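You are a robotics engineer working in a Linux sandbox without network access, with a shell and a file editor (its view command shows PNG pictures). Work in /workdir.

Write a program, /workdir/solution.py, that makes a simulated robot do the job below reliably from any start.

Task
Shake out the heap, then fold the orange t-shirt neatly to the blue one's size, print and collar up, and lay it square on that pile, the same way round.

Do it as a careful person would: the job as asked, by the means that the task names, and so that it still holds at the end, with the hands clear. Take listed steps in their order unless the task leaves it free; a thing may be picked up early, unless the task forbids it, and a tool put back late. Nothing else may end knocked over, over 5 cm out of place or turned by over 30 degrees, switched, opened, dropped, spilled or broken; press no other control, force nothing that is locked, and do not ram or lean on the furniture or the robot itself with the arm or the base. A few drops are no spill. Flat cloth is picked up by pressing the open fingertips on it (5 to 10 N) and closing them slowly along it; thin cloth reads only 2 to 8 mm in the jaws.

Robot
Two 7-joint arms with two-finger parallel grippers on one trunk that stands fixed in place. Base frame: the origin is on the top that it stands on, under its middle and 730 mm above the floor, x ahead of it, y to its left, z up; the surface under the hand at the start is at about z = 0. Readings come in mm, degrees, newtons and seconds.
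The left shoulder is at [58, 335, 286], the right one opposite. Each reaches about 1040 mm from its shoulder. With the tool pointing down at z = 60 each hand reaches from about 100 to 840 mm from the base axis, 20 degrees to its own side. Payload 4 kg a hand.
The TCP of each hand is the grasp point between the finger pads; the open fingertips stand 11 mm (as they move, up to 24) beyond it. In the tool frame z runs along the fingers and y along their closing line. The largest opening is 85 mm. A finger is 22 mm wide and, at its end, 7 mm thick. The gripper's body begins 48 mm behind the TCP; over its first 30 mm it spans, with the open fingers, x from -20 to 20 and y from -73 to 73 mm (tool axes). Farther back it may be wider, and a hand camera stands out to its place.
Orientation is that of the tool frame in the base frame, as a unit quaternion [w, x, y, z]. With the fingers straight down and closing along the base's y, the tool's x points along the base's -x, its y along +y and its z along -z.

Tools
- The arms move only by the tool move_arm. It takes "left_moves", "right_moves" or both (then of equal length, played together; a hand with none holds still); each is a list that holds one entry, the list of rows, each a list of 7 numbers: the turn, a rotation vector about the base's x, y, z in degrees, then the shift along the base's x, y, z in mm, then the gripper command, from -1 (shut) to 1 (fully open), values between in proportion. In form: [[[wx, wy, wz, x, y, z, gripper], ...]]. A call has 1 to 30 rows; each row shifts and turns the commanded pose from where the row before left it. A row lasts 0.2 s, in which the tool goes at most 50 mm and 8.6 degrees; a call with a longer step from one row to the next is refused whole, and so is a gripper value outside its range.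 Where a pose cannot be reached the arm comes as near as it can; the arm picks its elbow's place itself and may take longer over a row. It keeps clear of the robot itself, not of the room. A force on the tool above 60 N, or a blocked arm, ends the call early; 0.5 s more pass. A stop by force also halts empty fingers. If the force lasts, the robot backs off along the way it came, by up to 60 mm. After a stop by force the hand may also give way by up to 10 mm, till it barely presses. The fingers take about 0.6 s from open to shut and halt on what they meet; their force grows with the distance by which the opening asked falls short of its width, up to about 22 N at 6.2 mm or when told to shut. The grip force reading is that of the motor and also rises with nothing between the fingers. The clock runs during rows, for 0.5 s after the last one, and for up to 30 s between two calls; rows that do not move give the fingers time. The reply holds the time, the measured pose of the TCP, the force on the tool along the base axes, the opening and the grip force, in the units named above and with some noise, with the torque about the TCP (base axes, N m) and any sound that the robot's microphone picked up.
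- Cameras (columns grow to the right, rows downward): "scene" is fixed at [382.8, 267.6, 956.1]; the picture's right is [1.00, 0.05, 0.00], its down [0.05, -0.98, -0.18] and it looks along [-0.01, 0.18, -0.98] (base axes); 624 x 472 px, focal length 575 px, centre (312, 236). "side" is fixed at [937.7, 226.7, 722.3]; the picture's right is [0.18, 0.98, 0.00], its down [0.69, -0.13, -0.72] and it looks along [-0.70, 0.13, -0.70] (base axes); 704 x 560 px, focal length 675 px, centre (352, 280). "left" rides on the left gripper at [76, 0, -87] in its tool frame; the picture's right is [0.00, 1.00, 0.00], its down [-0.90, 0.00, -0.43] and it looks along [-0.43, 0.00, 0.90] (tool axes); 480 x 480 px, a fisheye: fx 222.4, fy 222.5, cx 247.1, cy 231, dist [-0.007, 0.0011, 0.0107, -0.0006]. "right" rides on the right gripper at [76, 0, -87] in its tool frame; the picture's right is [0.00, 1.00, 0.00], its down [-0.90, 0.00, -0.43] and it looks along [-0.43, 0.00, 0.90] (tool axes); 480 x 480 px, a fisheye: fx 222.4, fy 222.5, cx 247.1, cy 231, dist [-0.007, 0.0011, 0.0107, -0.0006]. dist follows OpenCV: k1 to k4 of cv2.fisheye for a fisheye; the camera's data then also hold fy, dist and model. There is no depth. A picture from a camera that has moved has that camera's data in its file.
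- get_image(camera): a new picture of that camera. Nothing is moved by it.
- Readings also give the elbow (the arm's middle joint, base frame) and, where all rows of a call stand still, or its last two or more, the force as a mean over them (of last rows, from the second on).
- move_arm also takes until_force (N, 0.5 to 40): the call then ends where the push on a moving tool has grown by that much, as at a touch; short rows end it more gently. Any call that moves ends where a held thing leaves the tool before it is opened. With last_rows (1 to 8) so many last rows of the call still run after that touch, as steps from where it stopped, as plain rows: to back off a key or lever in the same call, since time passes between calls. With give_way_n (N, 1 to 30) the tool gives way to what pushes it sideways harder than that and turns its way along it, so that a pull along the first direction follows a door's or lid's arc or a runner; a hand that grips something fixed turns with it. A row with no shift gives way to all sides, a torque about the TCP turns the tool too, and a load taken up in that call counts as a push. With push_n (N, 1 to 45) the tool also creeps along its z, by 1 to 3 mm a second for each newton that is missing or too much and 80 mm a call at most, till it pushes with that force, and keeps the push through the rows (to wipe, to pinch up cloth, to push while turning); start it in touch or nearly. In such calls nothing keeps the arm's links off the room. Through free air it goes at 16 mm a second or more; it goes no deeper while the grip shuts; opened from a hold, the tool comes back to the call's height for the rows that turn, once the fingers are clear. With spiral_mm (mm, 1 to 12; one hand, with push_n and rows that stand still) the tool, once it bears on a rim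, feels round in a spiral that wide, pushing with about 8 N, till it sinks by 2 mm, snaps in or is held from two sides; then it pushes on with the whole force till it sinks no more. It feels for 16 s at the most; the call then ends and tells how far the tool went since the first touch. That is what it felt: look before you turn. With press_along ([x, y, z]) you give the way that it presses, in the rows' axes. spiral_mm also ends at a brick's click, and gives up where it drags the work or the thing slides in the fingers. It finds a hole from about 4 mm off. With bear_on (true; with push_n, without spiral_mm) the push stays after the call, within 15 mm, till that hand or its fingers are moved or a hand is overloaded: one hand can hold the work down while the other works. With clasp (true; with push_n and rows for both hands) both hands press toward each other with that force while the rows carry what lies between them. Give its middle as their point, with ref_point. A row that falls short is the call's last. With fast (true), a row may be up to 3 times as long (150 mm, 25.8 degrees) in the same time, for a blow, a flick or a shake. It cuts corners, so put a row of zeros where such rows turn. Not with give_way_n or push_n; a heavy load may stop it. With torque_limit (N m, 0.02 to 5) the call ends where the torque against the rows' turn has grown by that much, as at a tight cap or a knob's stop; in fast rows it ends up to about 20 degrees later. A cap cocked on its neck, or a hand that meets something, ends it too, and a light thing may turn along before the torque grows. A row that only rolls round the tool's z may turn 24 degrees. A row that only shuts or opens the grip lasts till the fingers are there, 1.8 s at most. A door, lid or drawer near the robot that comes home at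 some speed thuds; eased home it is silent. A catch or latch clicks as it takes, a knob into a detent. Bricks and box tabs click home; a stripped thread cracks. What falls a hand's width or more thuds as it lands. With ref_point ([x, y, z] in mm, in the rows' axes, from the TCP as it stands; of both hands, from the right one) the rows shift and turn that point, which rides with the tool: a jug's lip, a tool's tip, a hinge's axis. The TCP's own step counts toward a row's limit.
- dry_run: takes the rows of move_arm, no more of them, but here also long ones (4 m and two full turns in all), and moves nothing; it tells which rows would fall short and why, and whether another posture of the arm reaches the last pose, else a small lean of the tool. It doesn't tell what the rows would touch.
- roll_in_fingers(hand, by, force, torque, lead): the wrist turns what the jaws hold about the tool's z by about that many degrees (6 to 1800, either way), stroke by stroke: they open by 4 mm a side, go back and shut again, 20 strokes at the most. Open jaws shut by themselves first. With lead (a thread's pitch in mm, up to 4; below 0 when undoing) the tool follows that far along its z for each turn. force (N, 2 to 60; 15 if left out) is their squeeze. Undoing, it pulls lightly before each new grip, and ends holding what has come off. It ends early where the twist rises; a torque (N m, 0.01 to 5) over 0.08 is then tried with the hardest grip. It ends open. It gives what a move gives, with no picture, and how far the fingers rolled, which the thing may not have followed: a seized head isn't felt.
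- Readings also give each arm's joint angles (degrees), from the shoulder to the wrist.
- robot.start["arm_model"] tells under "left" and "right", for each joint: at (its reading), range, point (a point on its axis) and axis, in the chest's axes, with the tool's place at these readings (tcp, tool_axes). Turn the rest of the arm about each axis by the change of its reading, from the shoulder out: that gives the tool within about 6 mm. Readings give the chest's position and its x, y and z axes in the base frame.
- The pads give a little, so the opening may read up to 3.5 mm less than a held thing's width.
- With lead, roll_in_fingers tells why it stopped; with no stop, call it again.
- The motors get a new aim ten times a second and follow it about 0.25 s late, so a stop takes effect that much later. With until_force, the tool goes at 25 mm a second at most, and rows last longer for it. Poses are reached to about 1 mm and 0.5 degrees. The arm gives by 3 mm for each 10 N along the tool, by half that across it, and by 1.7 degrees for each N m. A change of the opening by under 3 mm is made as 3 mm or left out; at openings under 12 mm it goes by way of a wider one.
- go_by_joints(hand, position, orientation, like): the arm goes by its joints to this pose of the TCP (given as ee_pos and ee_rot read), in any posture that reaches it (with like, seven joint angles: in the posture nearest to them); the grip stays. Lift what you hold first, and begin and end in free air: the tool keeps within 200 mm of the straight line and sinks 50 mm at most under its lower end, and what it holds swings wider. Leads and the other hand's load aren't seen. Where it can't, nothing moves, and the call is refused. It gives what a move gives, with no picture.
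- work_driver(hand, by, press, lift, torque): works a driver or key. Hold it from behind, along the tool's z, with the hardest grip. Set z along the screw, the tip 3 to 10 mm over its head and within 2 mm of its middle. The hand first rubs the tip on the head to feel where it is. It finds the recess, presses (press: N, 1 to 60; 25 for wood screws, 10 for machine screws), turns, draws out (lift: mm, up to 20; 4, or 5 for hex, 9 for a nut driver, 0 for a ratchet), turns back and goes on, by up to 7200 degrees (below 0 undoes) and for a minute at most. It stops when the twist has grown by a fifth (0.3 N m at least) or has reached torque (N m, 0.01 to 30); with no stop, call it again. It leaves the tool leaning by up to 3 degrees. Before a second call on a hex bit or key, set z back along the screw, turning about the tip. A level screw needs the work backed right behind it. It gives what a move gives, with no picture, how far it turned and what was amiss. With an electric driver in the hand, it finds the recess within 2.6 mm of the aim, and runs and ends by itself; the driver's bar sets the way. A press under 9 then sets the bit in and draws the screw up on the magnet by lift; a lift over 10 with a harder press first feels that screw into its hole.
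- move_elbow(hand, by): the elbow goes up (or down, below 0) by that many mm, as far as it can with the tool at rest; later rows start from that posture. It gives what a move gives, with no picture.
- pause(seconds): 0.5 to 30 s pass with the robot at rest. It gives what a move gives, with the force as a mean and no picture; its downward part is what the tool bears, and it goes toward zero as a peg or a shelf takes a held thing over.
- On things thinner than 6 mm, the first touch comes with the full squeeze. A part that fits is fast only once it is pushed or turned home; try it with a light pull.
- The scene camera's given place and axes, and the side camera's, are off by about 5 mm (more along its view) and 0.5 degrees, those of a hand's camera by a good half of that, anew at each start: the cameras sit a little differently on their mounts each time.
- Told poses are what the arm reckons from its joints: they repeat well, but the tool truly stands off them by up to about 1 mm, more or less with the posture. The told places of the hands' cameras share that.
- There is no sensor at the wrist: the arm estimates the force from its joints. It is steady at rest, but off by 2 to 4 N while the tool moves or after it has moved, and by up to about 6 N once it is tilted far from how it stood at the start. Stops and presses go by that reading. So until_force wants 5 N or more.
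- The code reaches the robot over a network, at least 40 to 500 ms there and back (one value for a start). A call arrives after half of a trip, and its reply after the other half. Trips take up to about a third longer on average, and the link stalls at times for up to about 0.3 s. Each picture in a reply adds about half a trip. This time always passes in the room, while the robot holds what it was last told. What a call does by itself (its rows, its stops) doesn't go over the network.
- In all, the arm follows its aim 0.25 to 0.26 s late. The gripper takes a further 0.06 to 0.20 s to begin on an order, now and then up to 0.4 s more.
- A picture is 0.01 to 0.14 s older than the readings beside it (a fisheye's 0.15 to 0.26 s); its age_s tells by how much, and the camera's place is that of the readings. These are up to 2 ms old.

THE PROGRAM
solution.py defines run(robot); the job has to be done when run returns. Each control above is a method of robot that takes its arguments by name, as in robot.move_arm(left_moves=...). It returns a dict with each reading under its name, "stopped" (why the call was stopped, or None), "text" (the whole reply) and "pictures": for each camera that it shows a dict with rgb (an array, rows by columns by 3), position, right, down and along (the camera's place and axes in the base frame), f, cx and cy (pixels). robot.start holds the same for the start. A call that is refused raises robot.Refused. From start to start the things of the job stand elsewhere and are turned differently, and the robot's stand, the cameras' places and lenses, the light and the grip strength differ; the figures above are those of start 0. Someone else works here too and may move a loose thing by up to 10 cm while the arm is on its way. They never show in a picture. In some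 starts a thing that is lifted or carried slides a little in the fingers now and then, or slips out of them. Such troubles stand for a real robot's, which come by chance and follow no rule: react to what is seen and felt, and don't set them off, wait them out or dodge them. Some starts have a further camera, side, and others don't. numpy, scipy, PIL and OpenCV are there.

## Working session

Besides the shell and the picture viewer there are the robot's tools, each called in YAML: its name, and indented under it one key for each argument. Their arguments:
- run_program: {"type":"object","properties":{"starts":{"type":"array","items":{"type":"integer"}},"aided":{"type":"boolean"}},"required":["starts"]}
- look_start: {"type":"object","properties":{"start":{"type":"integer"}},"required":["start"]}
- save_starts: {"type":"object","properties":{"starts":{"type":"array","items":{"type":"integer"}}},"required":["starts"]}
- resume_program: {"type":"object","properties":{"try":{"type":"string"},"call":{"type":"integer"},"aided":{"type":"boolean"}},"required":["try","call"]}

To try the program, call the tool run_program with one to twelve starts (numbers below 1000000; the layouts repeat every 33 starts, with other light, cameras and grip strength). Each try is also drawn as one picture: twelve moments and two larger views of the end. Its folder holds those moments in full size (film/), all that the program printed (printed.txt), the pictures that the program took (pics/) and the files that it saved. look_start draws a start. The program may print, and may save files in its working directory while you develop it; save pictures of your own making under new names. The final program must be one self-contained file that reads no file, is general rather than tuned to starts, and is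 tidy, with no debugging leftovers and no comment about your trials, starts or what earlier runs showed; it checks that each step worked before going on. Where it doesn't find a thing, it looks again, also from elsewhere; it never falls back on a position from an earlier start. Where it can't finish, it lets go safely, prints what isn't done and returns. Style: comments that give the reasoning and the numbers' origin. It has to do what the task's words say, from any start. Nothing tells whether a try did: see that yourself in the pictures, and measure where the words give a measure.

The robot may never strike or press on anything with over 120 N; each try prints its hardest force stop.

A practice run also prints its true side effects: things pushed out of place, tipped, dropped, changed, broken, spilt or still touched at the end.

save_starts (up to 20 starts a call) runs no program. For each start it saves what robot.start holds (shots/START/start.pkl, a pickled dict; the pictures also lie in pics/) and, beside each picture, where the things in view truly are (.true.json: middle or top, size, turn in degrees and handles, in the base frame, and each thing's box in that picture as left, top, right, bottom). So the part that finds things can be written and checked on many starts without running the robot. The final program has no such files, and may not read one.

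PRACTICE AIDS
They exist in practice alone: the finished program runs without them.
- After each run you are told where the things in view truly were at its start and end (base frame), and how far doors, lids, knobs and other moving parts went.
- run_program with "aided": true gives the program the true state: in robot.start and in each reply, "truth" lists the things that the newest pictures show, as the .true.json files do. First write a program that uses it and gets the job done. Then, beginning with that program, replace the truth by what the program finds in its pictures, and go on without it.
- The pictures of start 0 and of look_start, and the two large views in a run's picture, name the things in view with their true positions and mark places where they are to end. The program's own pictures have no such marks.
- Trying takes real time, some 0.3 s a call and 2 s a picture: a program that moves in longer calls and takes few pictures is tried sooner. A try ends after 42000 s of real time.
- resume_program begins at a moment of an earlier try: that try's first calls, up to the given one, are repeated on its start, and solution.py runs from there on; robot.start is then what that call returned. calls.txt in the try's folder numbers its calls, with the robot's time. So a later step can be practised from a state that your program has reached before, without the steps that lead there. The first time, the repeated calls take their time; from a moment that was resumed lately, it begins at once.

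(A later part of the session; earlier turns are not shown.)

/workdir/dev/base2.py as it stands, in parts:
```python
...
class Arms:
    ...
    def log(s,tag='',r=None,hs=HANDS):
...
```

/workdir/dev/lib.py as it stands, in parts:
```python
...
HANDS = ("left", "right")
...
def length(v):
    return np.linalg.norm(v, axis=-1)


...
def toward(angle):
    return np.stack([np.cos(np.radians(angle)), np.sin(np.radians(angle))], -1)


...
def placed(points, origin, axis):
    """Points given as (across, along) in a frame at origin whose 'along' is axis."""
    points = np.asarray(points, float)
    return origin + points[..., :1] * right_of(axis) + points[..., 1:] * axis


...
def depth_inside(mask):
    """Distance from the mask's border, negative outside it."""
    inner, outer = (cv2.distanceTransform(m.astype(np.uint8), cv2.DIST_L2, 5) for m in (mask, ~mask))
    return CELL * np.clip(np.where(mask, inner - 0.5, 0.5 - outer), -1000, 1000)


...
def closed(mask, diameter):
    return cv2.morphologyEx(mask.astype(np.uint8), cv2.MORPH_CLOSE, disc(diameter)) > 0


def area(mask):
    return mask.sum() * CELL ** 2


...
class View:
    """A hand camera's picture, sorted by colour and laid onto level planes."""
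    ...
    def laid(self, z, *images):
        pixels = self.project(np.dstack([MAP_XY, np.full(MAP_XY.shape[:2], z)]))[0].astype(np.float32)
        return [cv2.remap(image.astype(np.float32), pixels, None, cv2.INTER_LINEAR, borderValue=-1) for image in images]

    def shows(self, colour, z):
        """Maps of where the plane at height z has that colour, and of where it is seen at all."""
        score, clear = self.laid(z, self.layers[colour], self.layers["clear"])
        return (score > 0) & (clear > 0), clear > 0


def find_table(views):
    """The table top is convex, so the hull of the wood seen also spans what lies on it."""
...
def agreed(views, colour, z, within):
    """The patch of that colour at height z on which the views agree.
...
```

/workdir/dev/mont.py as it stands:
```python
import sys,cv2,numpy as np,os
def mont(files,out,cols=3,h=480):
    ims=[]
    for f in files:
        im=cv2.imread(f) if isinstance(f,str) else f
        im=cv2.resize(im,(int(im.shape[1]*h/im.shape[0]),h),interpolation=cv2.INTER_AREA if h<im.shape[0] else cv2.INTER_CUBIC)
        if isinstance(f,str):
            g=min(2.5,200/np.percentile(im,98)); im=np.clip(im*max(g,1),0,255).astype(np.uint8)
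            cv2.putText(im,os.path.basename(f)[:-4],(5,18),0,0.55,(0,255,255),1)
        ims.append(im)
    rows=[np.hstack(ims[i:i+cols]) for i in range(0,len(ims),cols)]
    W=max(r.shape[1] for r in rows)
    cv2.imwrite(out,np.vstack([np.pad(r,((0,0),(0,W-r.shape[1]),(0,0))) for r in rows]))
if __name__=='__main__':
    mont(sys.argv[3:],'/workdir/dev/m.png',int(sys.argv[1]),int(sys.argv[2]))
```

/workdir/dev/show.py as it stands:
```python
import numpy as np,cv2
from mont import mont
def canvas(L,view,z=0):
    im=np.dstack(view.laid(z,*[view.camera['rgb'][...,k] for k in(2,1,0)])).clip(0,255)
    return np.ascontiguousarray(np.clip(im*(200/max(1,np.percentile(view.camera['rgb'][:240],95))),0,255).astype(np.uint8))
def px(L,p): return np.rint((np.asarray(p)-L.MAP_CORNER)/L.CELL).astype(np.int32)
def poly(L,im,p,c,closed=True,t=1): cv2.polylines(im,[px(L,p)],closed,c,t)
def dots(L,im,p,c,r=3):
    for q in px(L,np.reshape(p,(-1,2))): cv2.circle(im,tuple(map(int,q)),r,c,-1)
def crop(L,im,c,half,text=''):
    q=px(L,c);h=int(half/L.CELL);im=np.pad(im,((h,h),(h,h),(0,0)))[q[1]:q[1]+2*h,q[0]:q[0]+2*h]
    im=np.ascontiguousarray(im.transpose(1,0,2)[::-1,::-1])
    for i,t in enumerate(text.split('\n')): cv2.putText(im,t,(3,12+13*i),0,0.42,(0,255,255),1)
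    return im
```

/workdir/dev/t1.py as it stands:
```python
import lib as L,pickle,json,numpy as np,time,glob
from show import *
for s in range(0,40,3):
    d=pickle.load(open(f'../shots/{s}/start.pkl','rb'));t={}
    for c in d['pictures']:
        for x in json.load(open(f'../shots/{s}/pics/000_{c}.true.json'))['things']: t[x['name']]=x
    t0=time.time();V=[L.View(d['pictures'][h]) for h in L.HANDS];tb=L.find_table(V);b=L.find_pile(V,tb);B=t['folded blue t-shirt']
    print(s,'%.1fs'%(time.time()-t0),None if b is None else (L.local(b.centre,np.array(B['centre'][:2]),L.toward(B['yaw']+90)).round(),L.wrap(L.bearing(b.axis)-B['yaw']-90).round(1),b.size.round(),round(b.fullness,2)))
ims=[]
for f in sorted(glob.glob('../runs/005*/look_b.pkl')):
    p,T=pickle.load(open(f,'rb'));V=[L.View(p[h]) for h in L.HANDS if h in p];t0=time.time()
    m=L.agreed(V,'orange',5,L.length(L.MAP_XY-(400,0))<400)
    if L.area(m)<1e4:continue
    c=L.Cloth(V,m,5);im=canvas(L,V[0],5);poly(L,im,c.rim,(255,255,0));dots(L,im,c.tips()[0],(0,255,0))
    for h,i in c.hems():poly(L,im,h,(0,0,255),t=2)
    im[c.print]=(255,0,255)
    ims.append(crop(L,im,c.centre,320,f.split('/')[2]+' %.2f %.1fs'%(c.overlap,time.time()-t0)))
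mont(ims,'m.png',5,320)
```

View /workdir/dev/ov0.png

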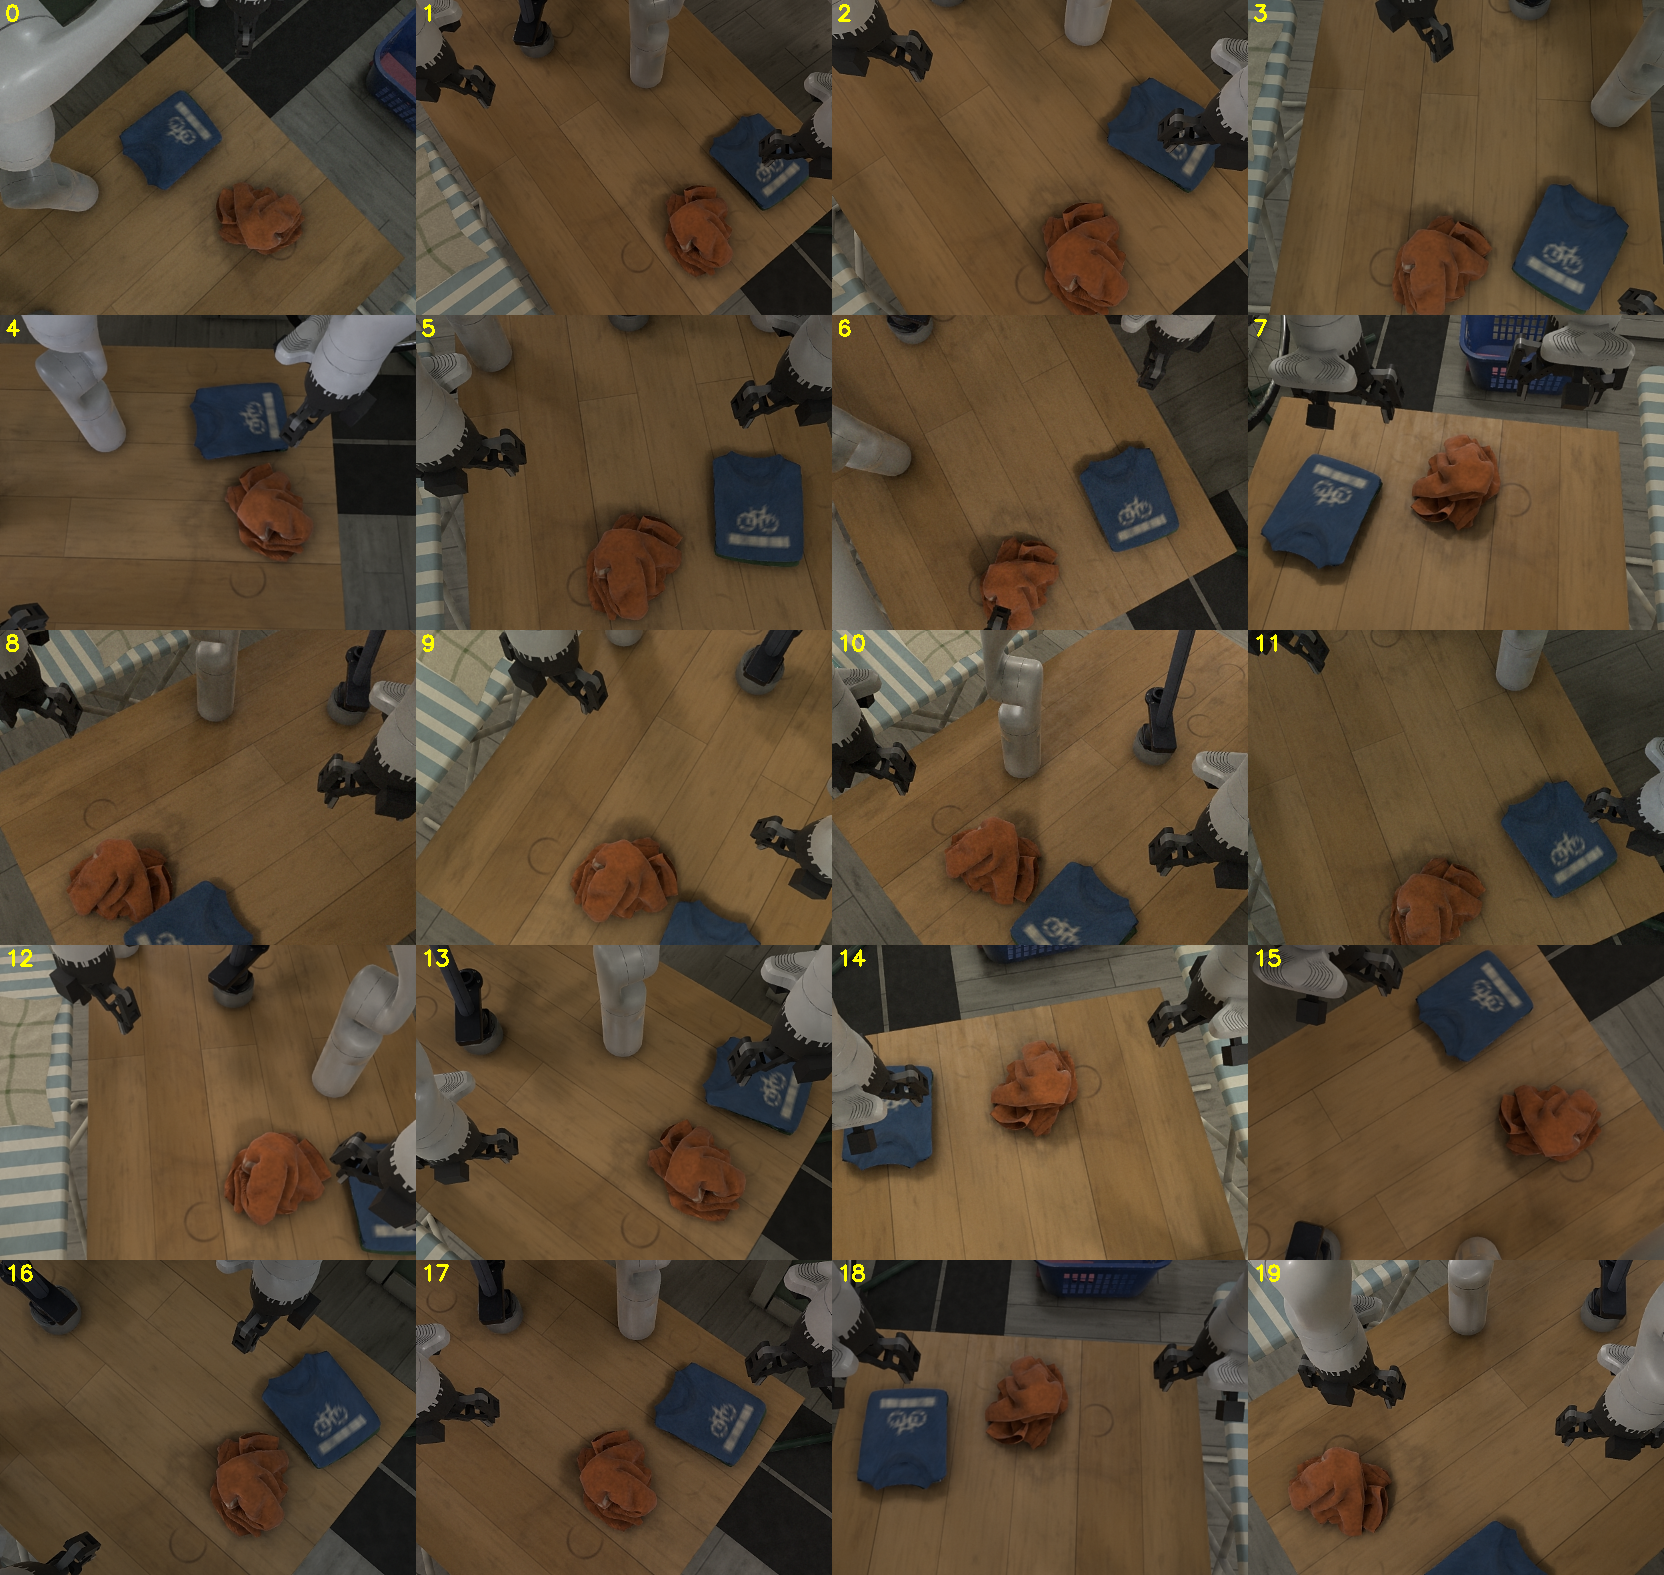

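```bash
cd /workdir/dev; python mont.py 4 400 ../runs/005_start5/pics/000_left.png ../runs/005_start5/pics/000_right.png ../runs/005_start5/pics/015_left.png ../runs/005_start5/pics/016_right.png ../start0/pics/000_left.png ../start0/pics/000_right.png ../runs/005_start38/pics/01[0-9]_left.png ../runs/005_start38/pics/01[0-9]_right.png; cp m.png m1.png; python t1.py >/dev/null
```

```text
(no output)
```

View /workdir/dev/m1.png

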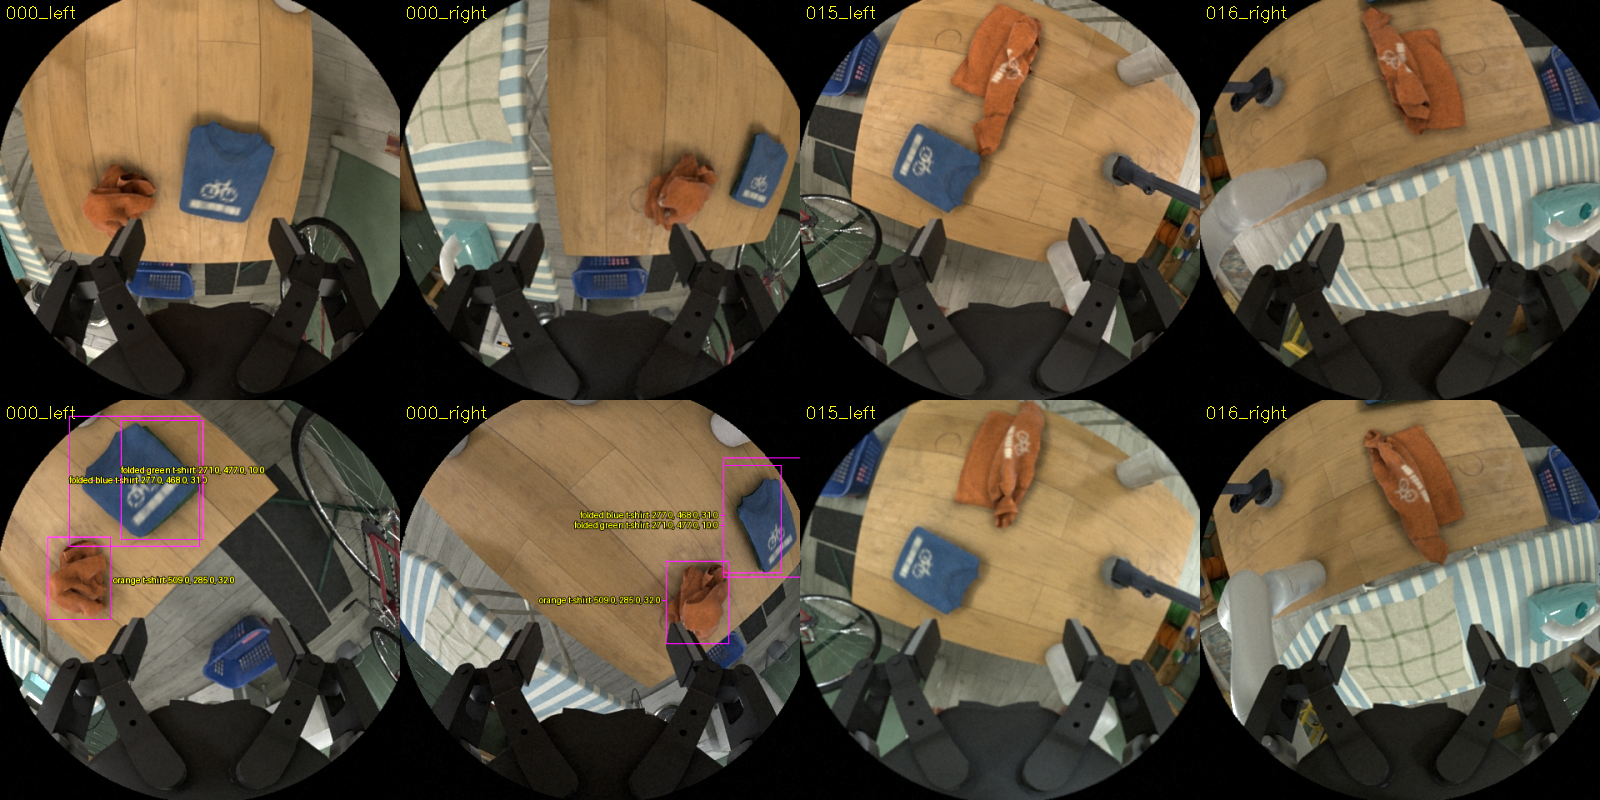

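View /workdir/dev/m.png

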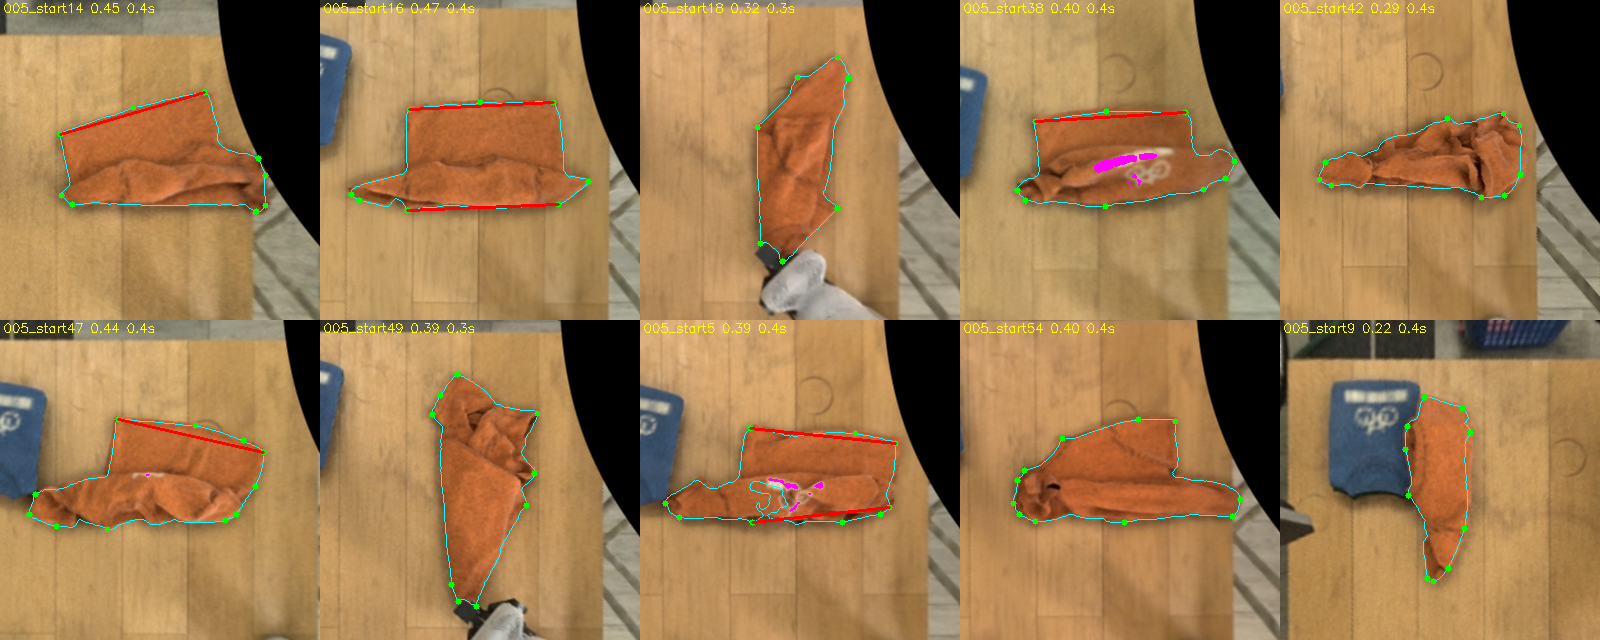

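```bash
cd /workdir/dev; cat > t2.py <<'E'
import lib as L,pickle,json,numpy as np,time,glob
from show import *
ims=[]
for s in (0,3,5,6,9,12,15,18,21,24):
    d=pickle.load(open(f'../shots/{s}/start.pkl','rb'));t={}
    for c in d['pictures']:
        for x in json.load(open(f'../shots/{s}/pics/000_{c}.true.json'))['things']: t[x['name']]=x
    V=[L.View(d['pictures'][h]) for h in L.HANDS];tb=L.find_table(V);B=t['folded blue t-shirt']
    for v in V:
        im=canvas(L,v,36);m,seen=v.shows('blue',36)
        c=np.array(B['centre'][:2]);ax=L.toward(B['yaw']+90)
        sc=v.laid(36,v.layers['blue'])[0]
        print(s,np.round(np.percentile(sc[L.length(L.MAP_XY-c-40*ax)<50],[5,50,95]),2),end=' ')
        cs,_=cv2.findContours(m.astype(np.uint8),cv2.RETR_LIST,1);cv2.drawContours(im,cs,-1,(0,255,255),1)
        cs,_=cv2.findContours(seen.astype(np.uint8),cv2.RETR_LIST,1);cv2.drawContours(im,cs,-1,(0,255,0),1)
        poly(L,im,L.placed(np.array([[-1,-1],[1,-1],[1,1],[-1,1]])*[94.5,114.5],c,ax),(0,0,255))
        ims.append(crop(L,im,c,190,str(s)))
    print()
mont(ims,'m.png',6,260)
E
python t2.py
```

```text
0 [0.11 0.21 0.29] 0 [0.09 0.17 0.22] 
3 [0.09 0.2  0.26] 3 [0.09 0.17 0.22] 
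5 [0.17 0.28 0.32] 5 [0.08 0.15 0.2 ] 
6 [0.16 0.22 0.27] 6 [0.12 0.21 0.25] 
9 [0.15 0.24 0.28] 9 [0.1  0.18 0.23] 
12 [0.12 0.22 0.28] 12 [-1.    0.02  0.19] 
15 [0.13 0.24 0.28] 15 [0.1  0.18 0.22] 
18 [0.17 0.27 0.33] 18 [0.08 0.15 0.19] 
21 [0.18 0.26 0.31] 21 [0.09 0.16 0.22] 
24 [0.04 0.21 0.25] 24 [0.09 0.19 0.24] 
```

View /workdir/dev/m.png

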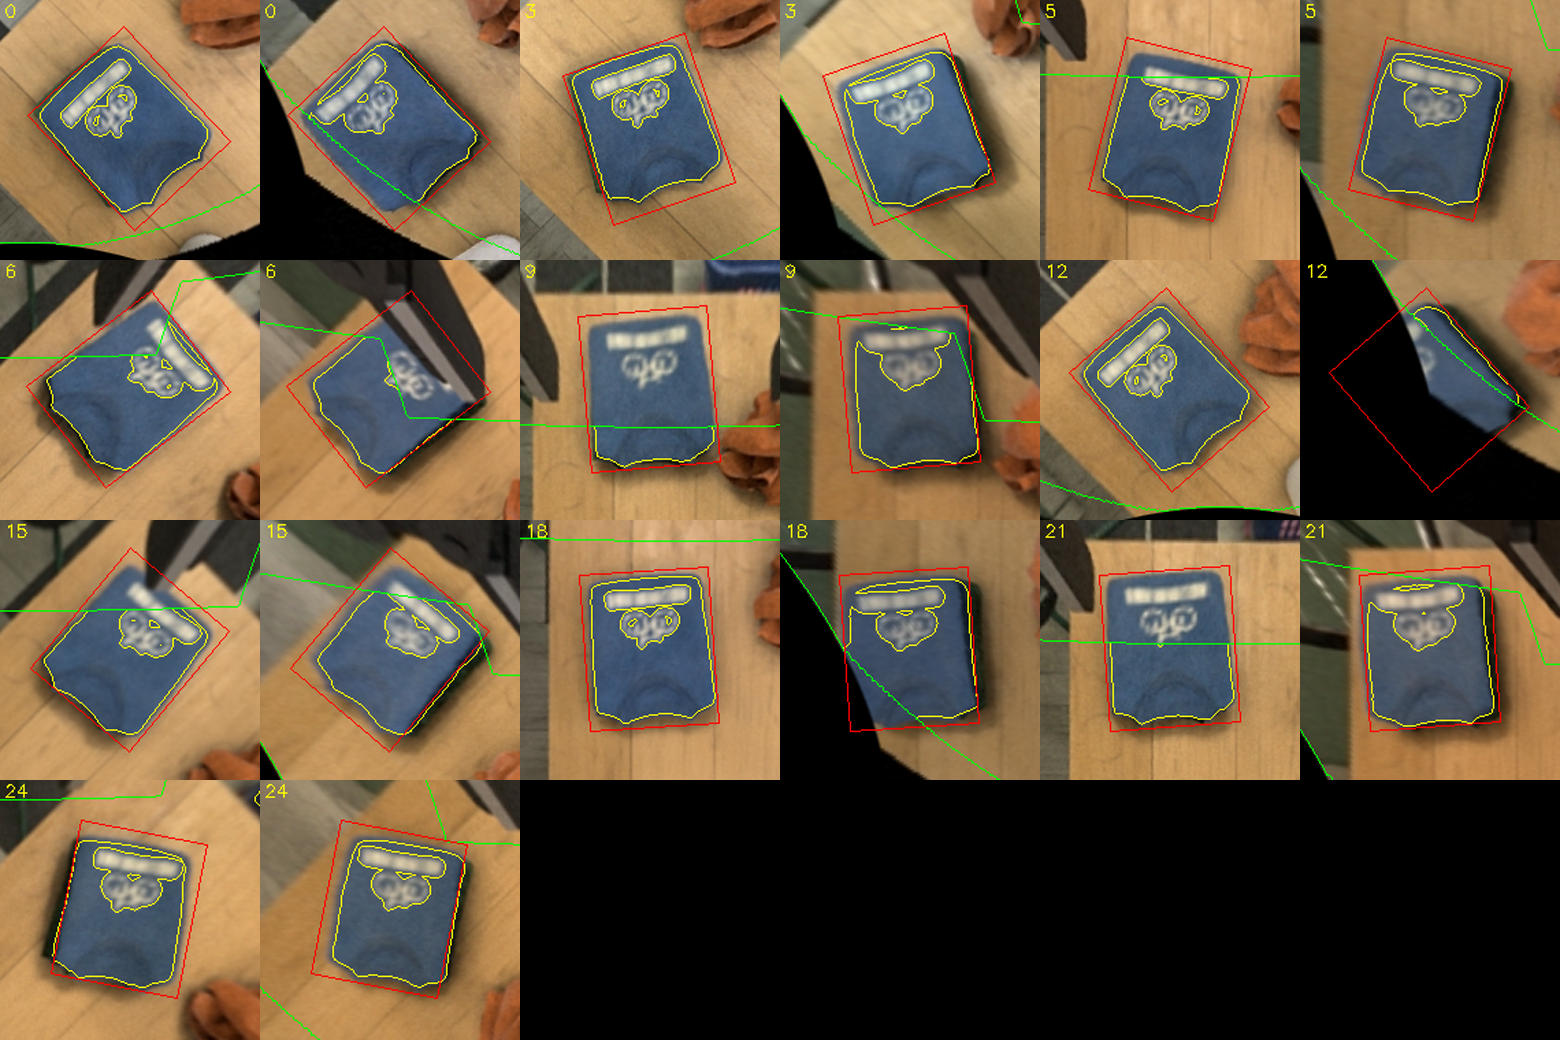

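```bash
cd /workdir/dev; cat > t3.py <<'E'
import lib as L,pickle,json,numpy as np,time,glob
from show import *
ims=[]
for s in (5,38,47):
    p,T=pickle.load(open(f'../runs/005_start{s}/look_b.pkl','rb'))
    for h in L.HANDS[:1+(s==5)]:
        v=L.View(p[h]);c=np.array([480,-60])
        ims.append(crop(L,canvas(L,v,5),c,380))
        warm=-0.95-v.layers['blue'];red=v.layers['orange']+.17
        for a,lo,hi in((warm,-1.2,1.2),(red,-.6,.6),(np.log(v.brightness),3,5.5)):
            g=v.laid(5,a)[0];ims.append(crop(L,cv2.applyColorMap(((g-lo)/(hi-lo)*255).clip(0,255).astype(np.uint8),cv2.COLORMAP_JET),c,380))
        m=L.agreed([v],'orange',5,L.length(L.MAP_XY-(400,0))<400);inn=L.depth_inside(L.closed(m,40))>8
        w,r,b=v.laid(5,warm,red,v.brightness);b/=np.median(b[inn]);pr=inn&(b>1.4)
        print(s,h,'cloth',np.median(w[inn]).round(2),np.median(r[inn]).round(2),'print',L.area(pr),[np.percentile(x[pr],[5,25,50,75,95]).round(2) for x in(w,r,b)],'wood b',np.median(b[v.shows('wood',0)[0]]))
mont(ims,'m.png',8,200)
E
python t3.py; python - <<'E'
import json,numpy as np
for s in range(33):
    t={}
    for c in('left','right','scene'):
        for x in json.load(open(f'/workdir/shots/{s}/pics/000_{c}.true.json'))['things']: t[x['name']]=x
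    B=t['folded blue t-shirt'];print(s,[int(v) for v in B['centre'][:2]],int(B['yaw']+90),[int(v) for v in t['orange t-shirt']['centre'][:2]],end=' | ')
print(t.keys());print(B);print(t['orange t-shirt'])
E
```

```text
5 left cloth 0.53 0.33 print 2028.0 [array([-0.33, -0.25, -0.17, -0.09,  0.01]), array([-0.11, -0.05,  0.  ,  0.05,  0.1 ]), array([1.42, 1.51, 1.63, 1.81, 2.06])] wood b 1.4517012
5 right cloth 0.5 0.32 print 2464.0 [array([-0.35, -0.25, -0.18, -0.11, -0.03]), array([-0.1 , -0.04,  0.01,  0.05,  0.1 ]), array([1.42, 1.47, 1.57, 1.72, 2.05])] wood b 1.454719
38 left cloth 0.53 0.33 print 3900.0 [array([-0.3 , -0.22, -0.15, -0.06,  0.04]), array([-0.09, -0.04,  0.01,  0.06,  0.12]), array([1.41, 1.48, 1.61, 1.91, 2.24])] wood b 1.6058123
47 left cloth 0.53 0.33 print 304.0 [array([-0.14, -0.09, -0.06, -0.  ,  0.16]), array([0.04, 0.07, 0.08, 0.11, 0.22]), array([1.4 , 1.42, 1.48, 1.54, 1.64])] wood b 1.4447097
0 [277, 468] 223 [509, 285] | 1 [283, 642] 226 [483, 505] | 2 [297, 524] 244 [578, 386] | 3 [356, 478] 199 [590, 329] | 4 [258, 571] 232 [459, 465] | 5 [508, 177] 166 [585, -95] | 6 [628, -257] 128 [435, -525] | 7 [326, 196] 166 [432, -70] | 8 [637, -265] 132 [545, -439] | 9 [624, 192] 185 [564, -24] | 10 [451, -195] 138 [322, -376] | 11 [408, 550] 234 [647, 357] | 12 [215, 560] 221 [334, 354] | 13 [229, 604] 238 [401, 431] | 14 [498, 231] 171 [509, -83] | 15 [579, -203] 140 [370, -421] | 16 [582, 212] 166 [575, -11] | 17 [316, 461] 232 [446, 237] | 18 [434, 218] 184 [539, -37] | 19 [673, -215] 132 [524, -539] | 20 [379, 193] 173 [435, -88] | 21 [569, 221] 184 [552, -114] | 22 [285, 554] 218 [524, 428] | 23 [325, 499] 240 [527, 333] | 24 [476, -270] 169 [293, -495] | 25 [287, 497] 225 [474, 251] | 26 [279, 525] 208 [580, 369] | 27 [377, 584] 242 [601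, 377] | 28 [164, 519] 196 [463, 362] | 29 [290, 406] 244 [477, 298] | 30 [208, 465] 230 [479, 281] | 31 [270, 473] 230 [609, 302] | 32 [429, 191] 206 [512, -15] | dict_keys(['orange t-shirt', 'folded blue t-shirt', 'folded green t-shirt', 'iron heat dial', 'iron'])
{'name': 'folded blue t-shirt', 'centre': [429.0, 191.0, 31.0], 'size': [189.0, 229.0, 21.0], 'yaw': 116.0, 'tilt': 0, 'foot_top_z': [21.0, 42.0], 'box': [25, 213, 189, 380]}
{'name': 'orange t-shirt', 'centre': [512.0, -15.0, 32.0], 'corners': [[425.0, 48.0, 2.0], [513.0, -111.0, 8.0], [602.0, -60.0, 12.0], [521.0, 105.0, 9.0]], 'top_z': 112.0, 'own_corners': [[571.0, -33.0, 1.0], [521.0, -13.0, 2.0], [518.0, 93.0, 1.0], [535.0, -101.0, 1.0]], 'lies_open': 0.2, 'neck': [433.0, 31.0, 4.0], 'box': [183, 183, 340, 312]}
```

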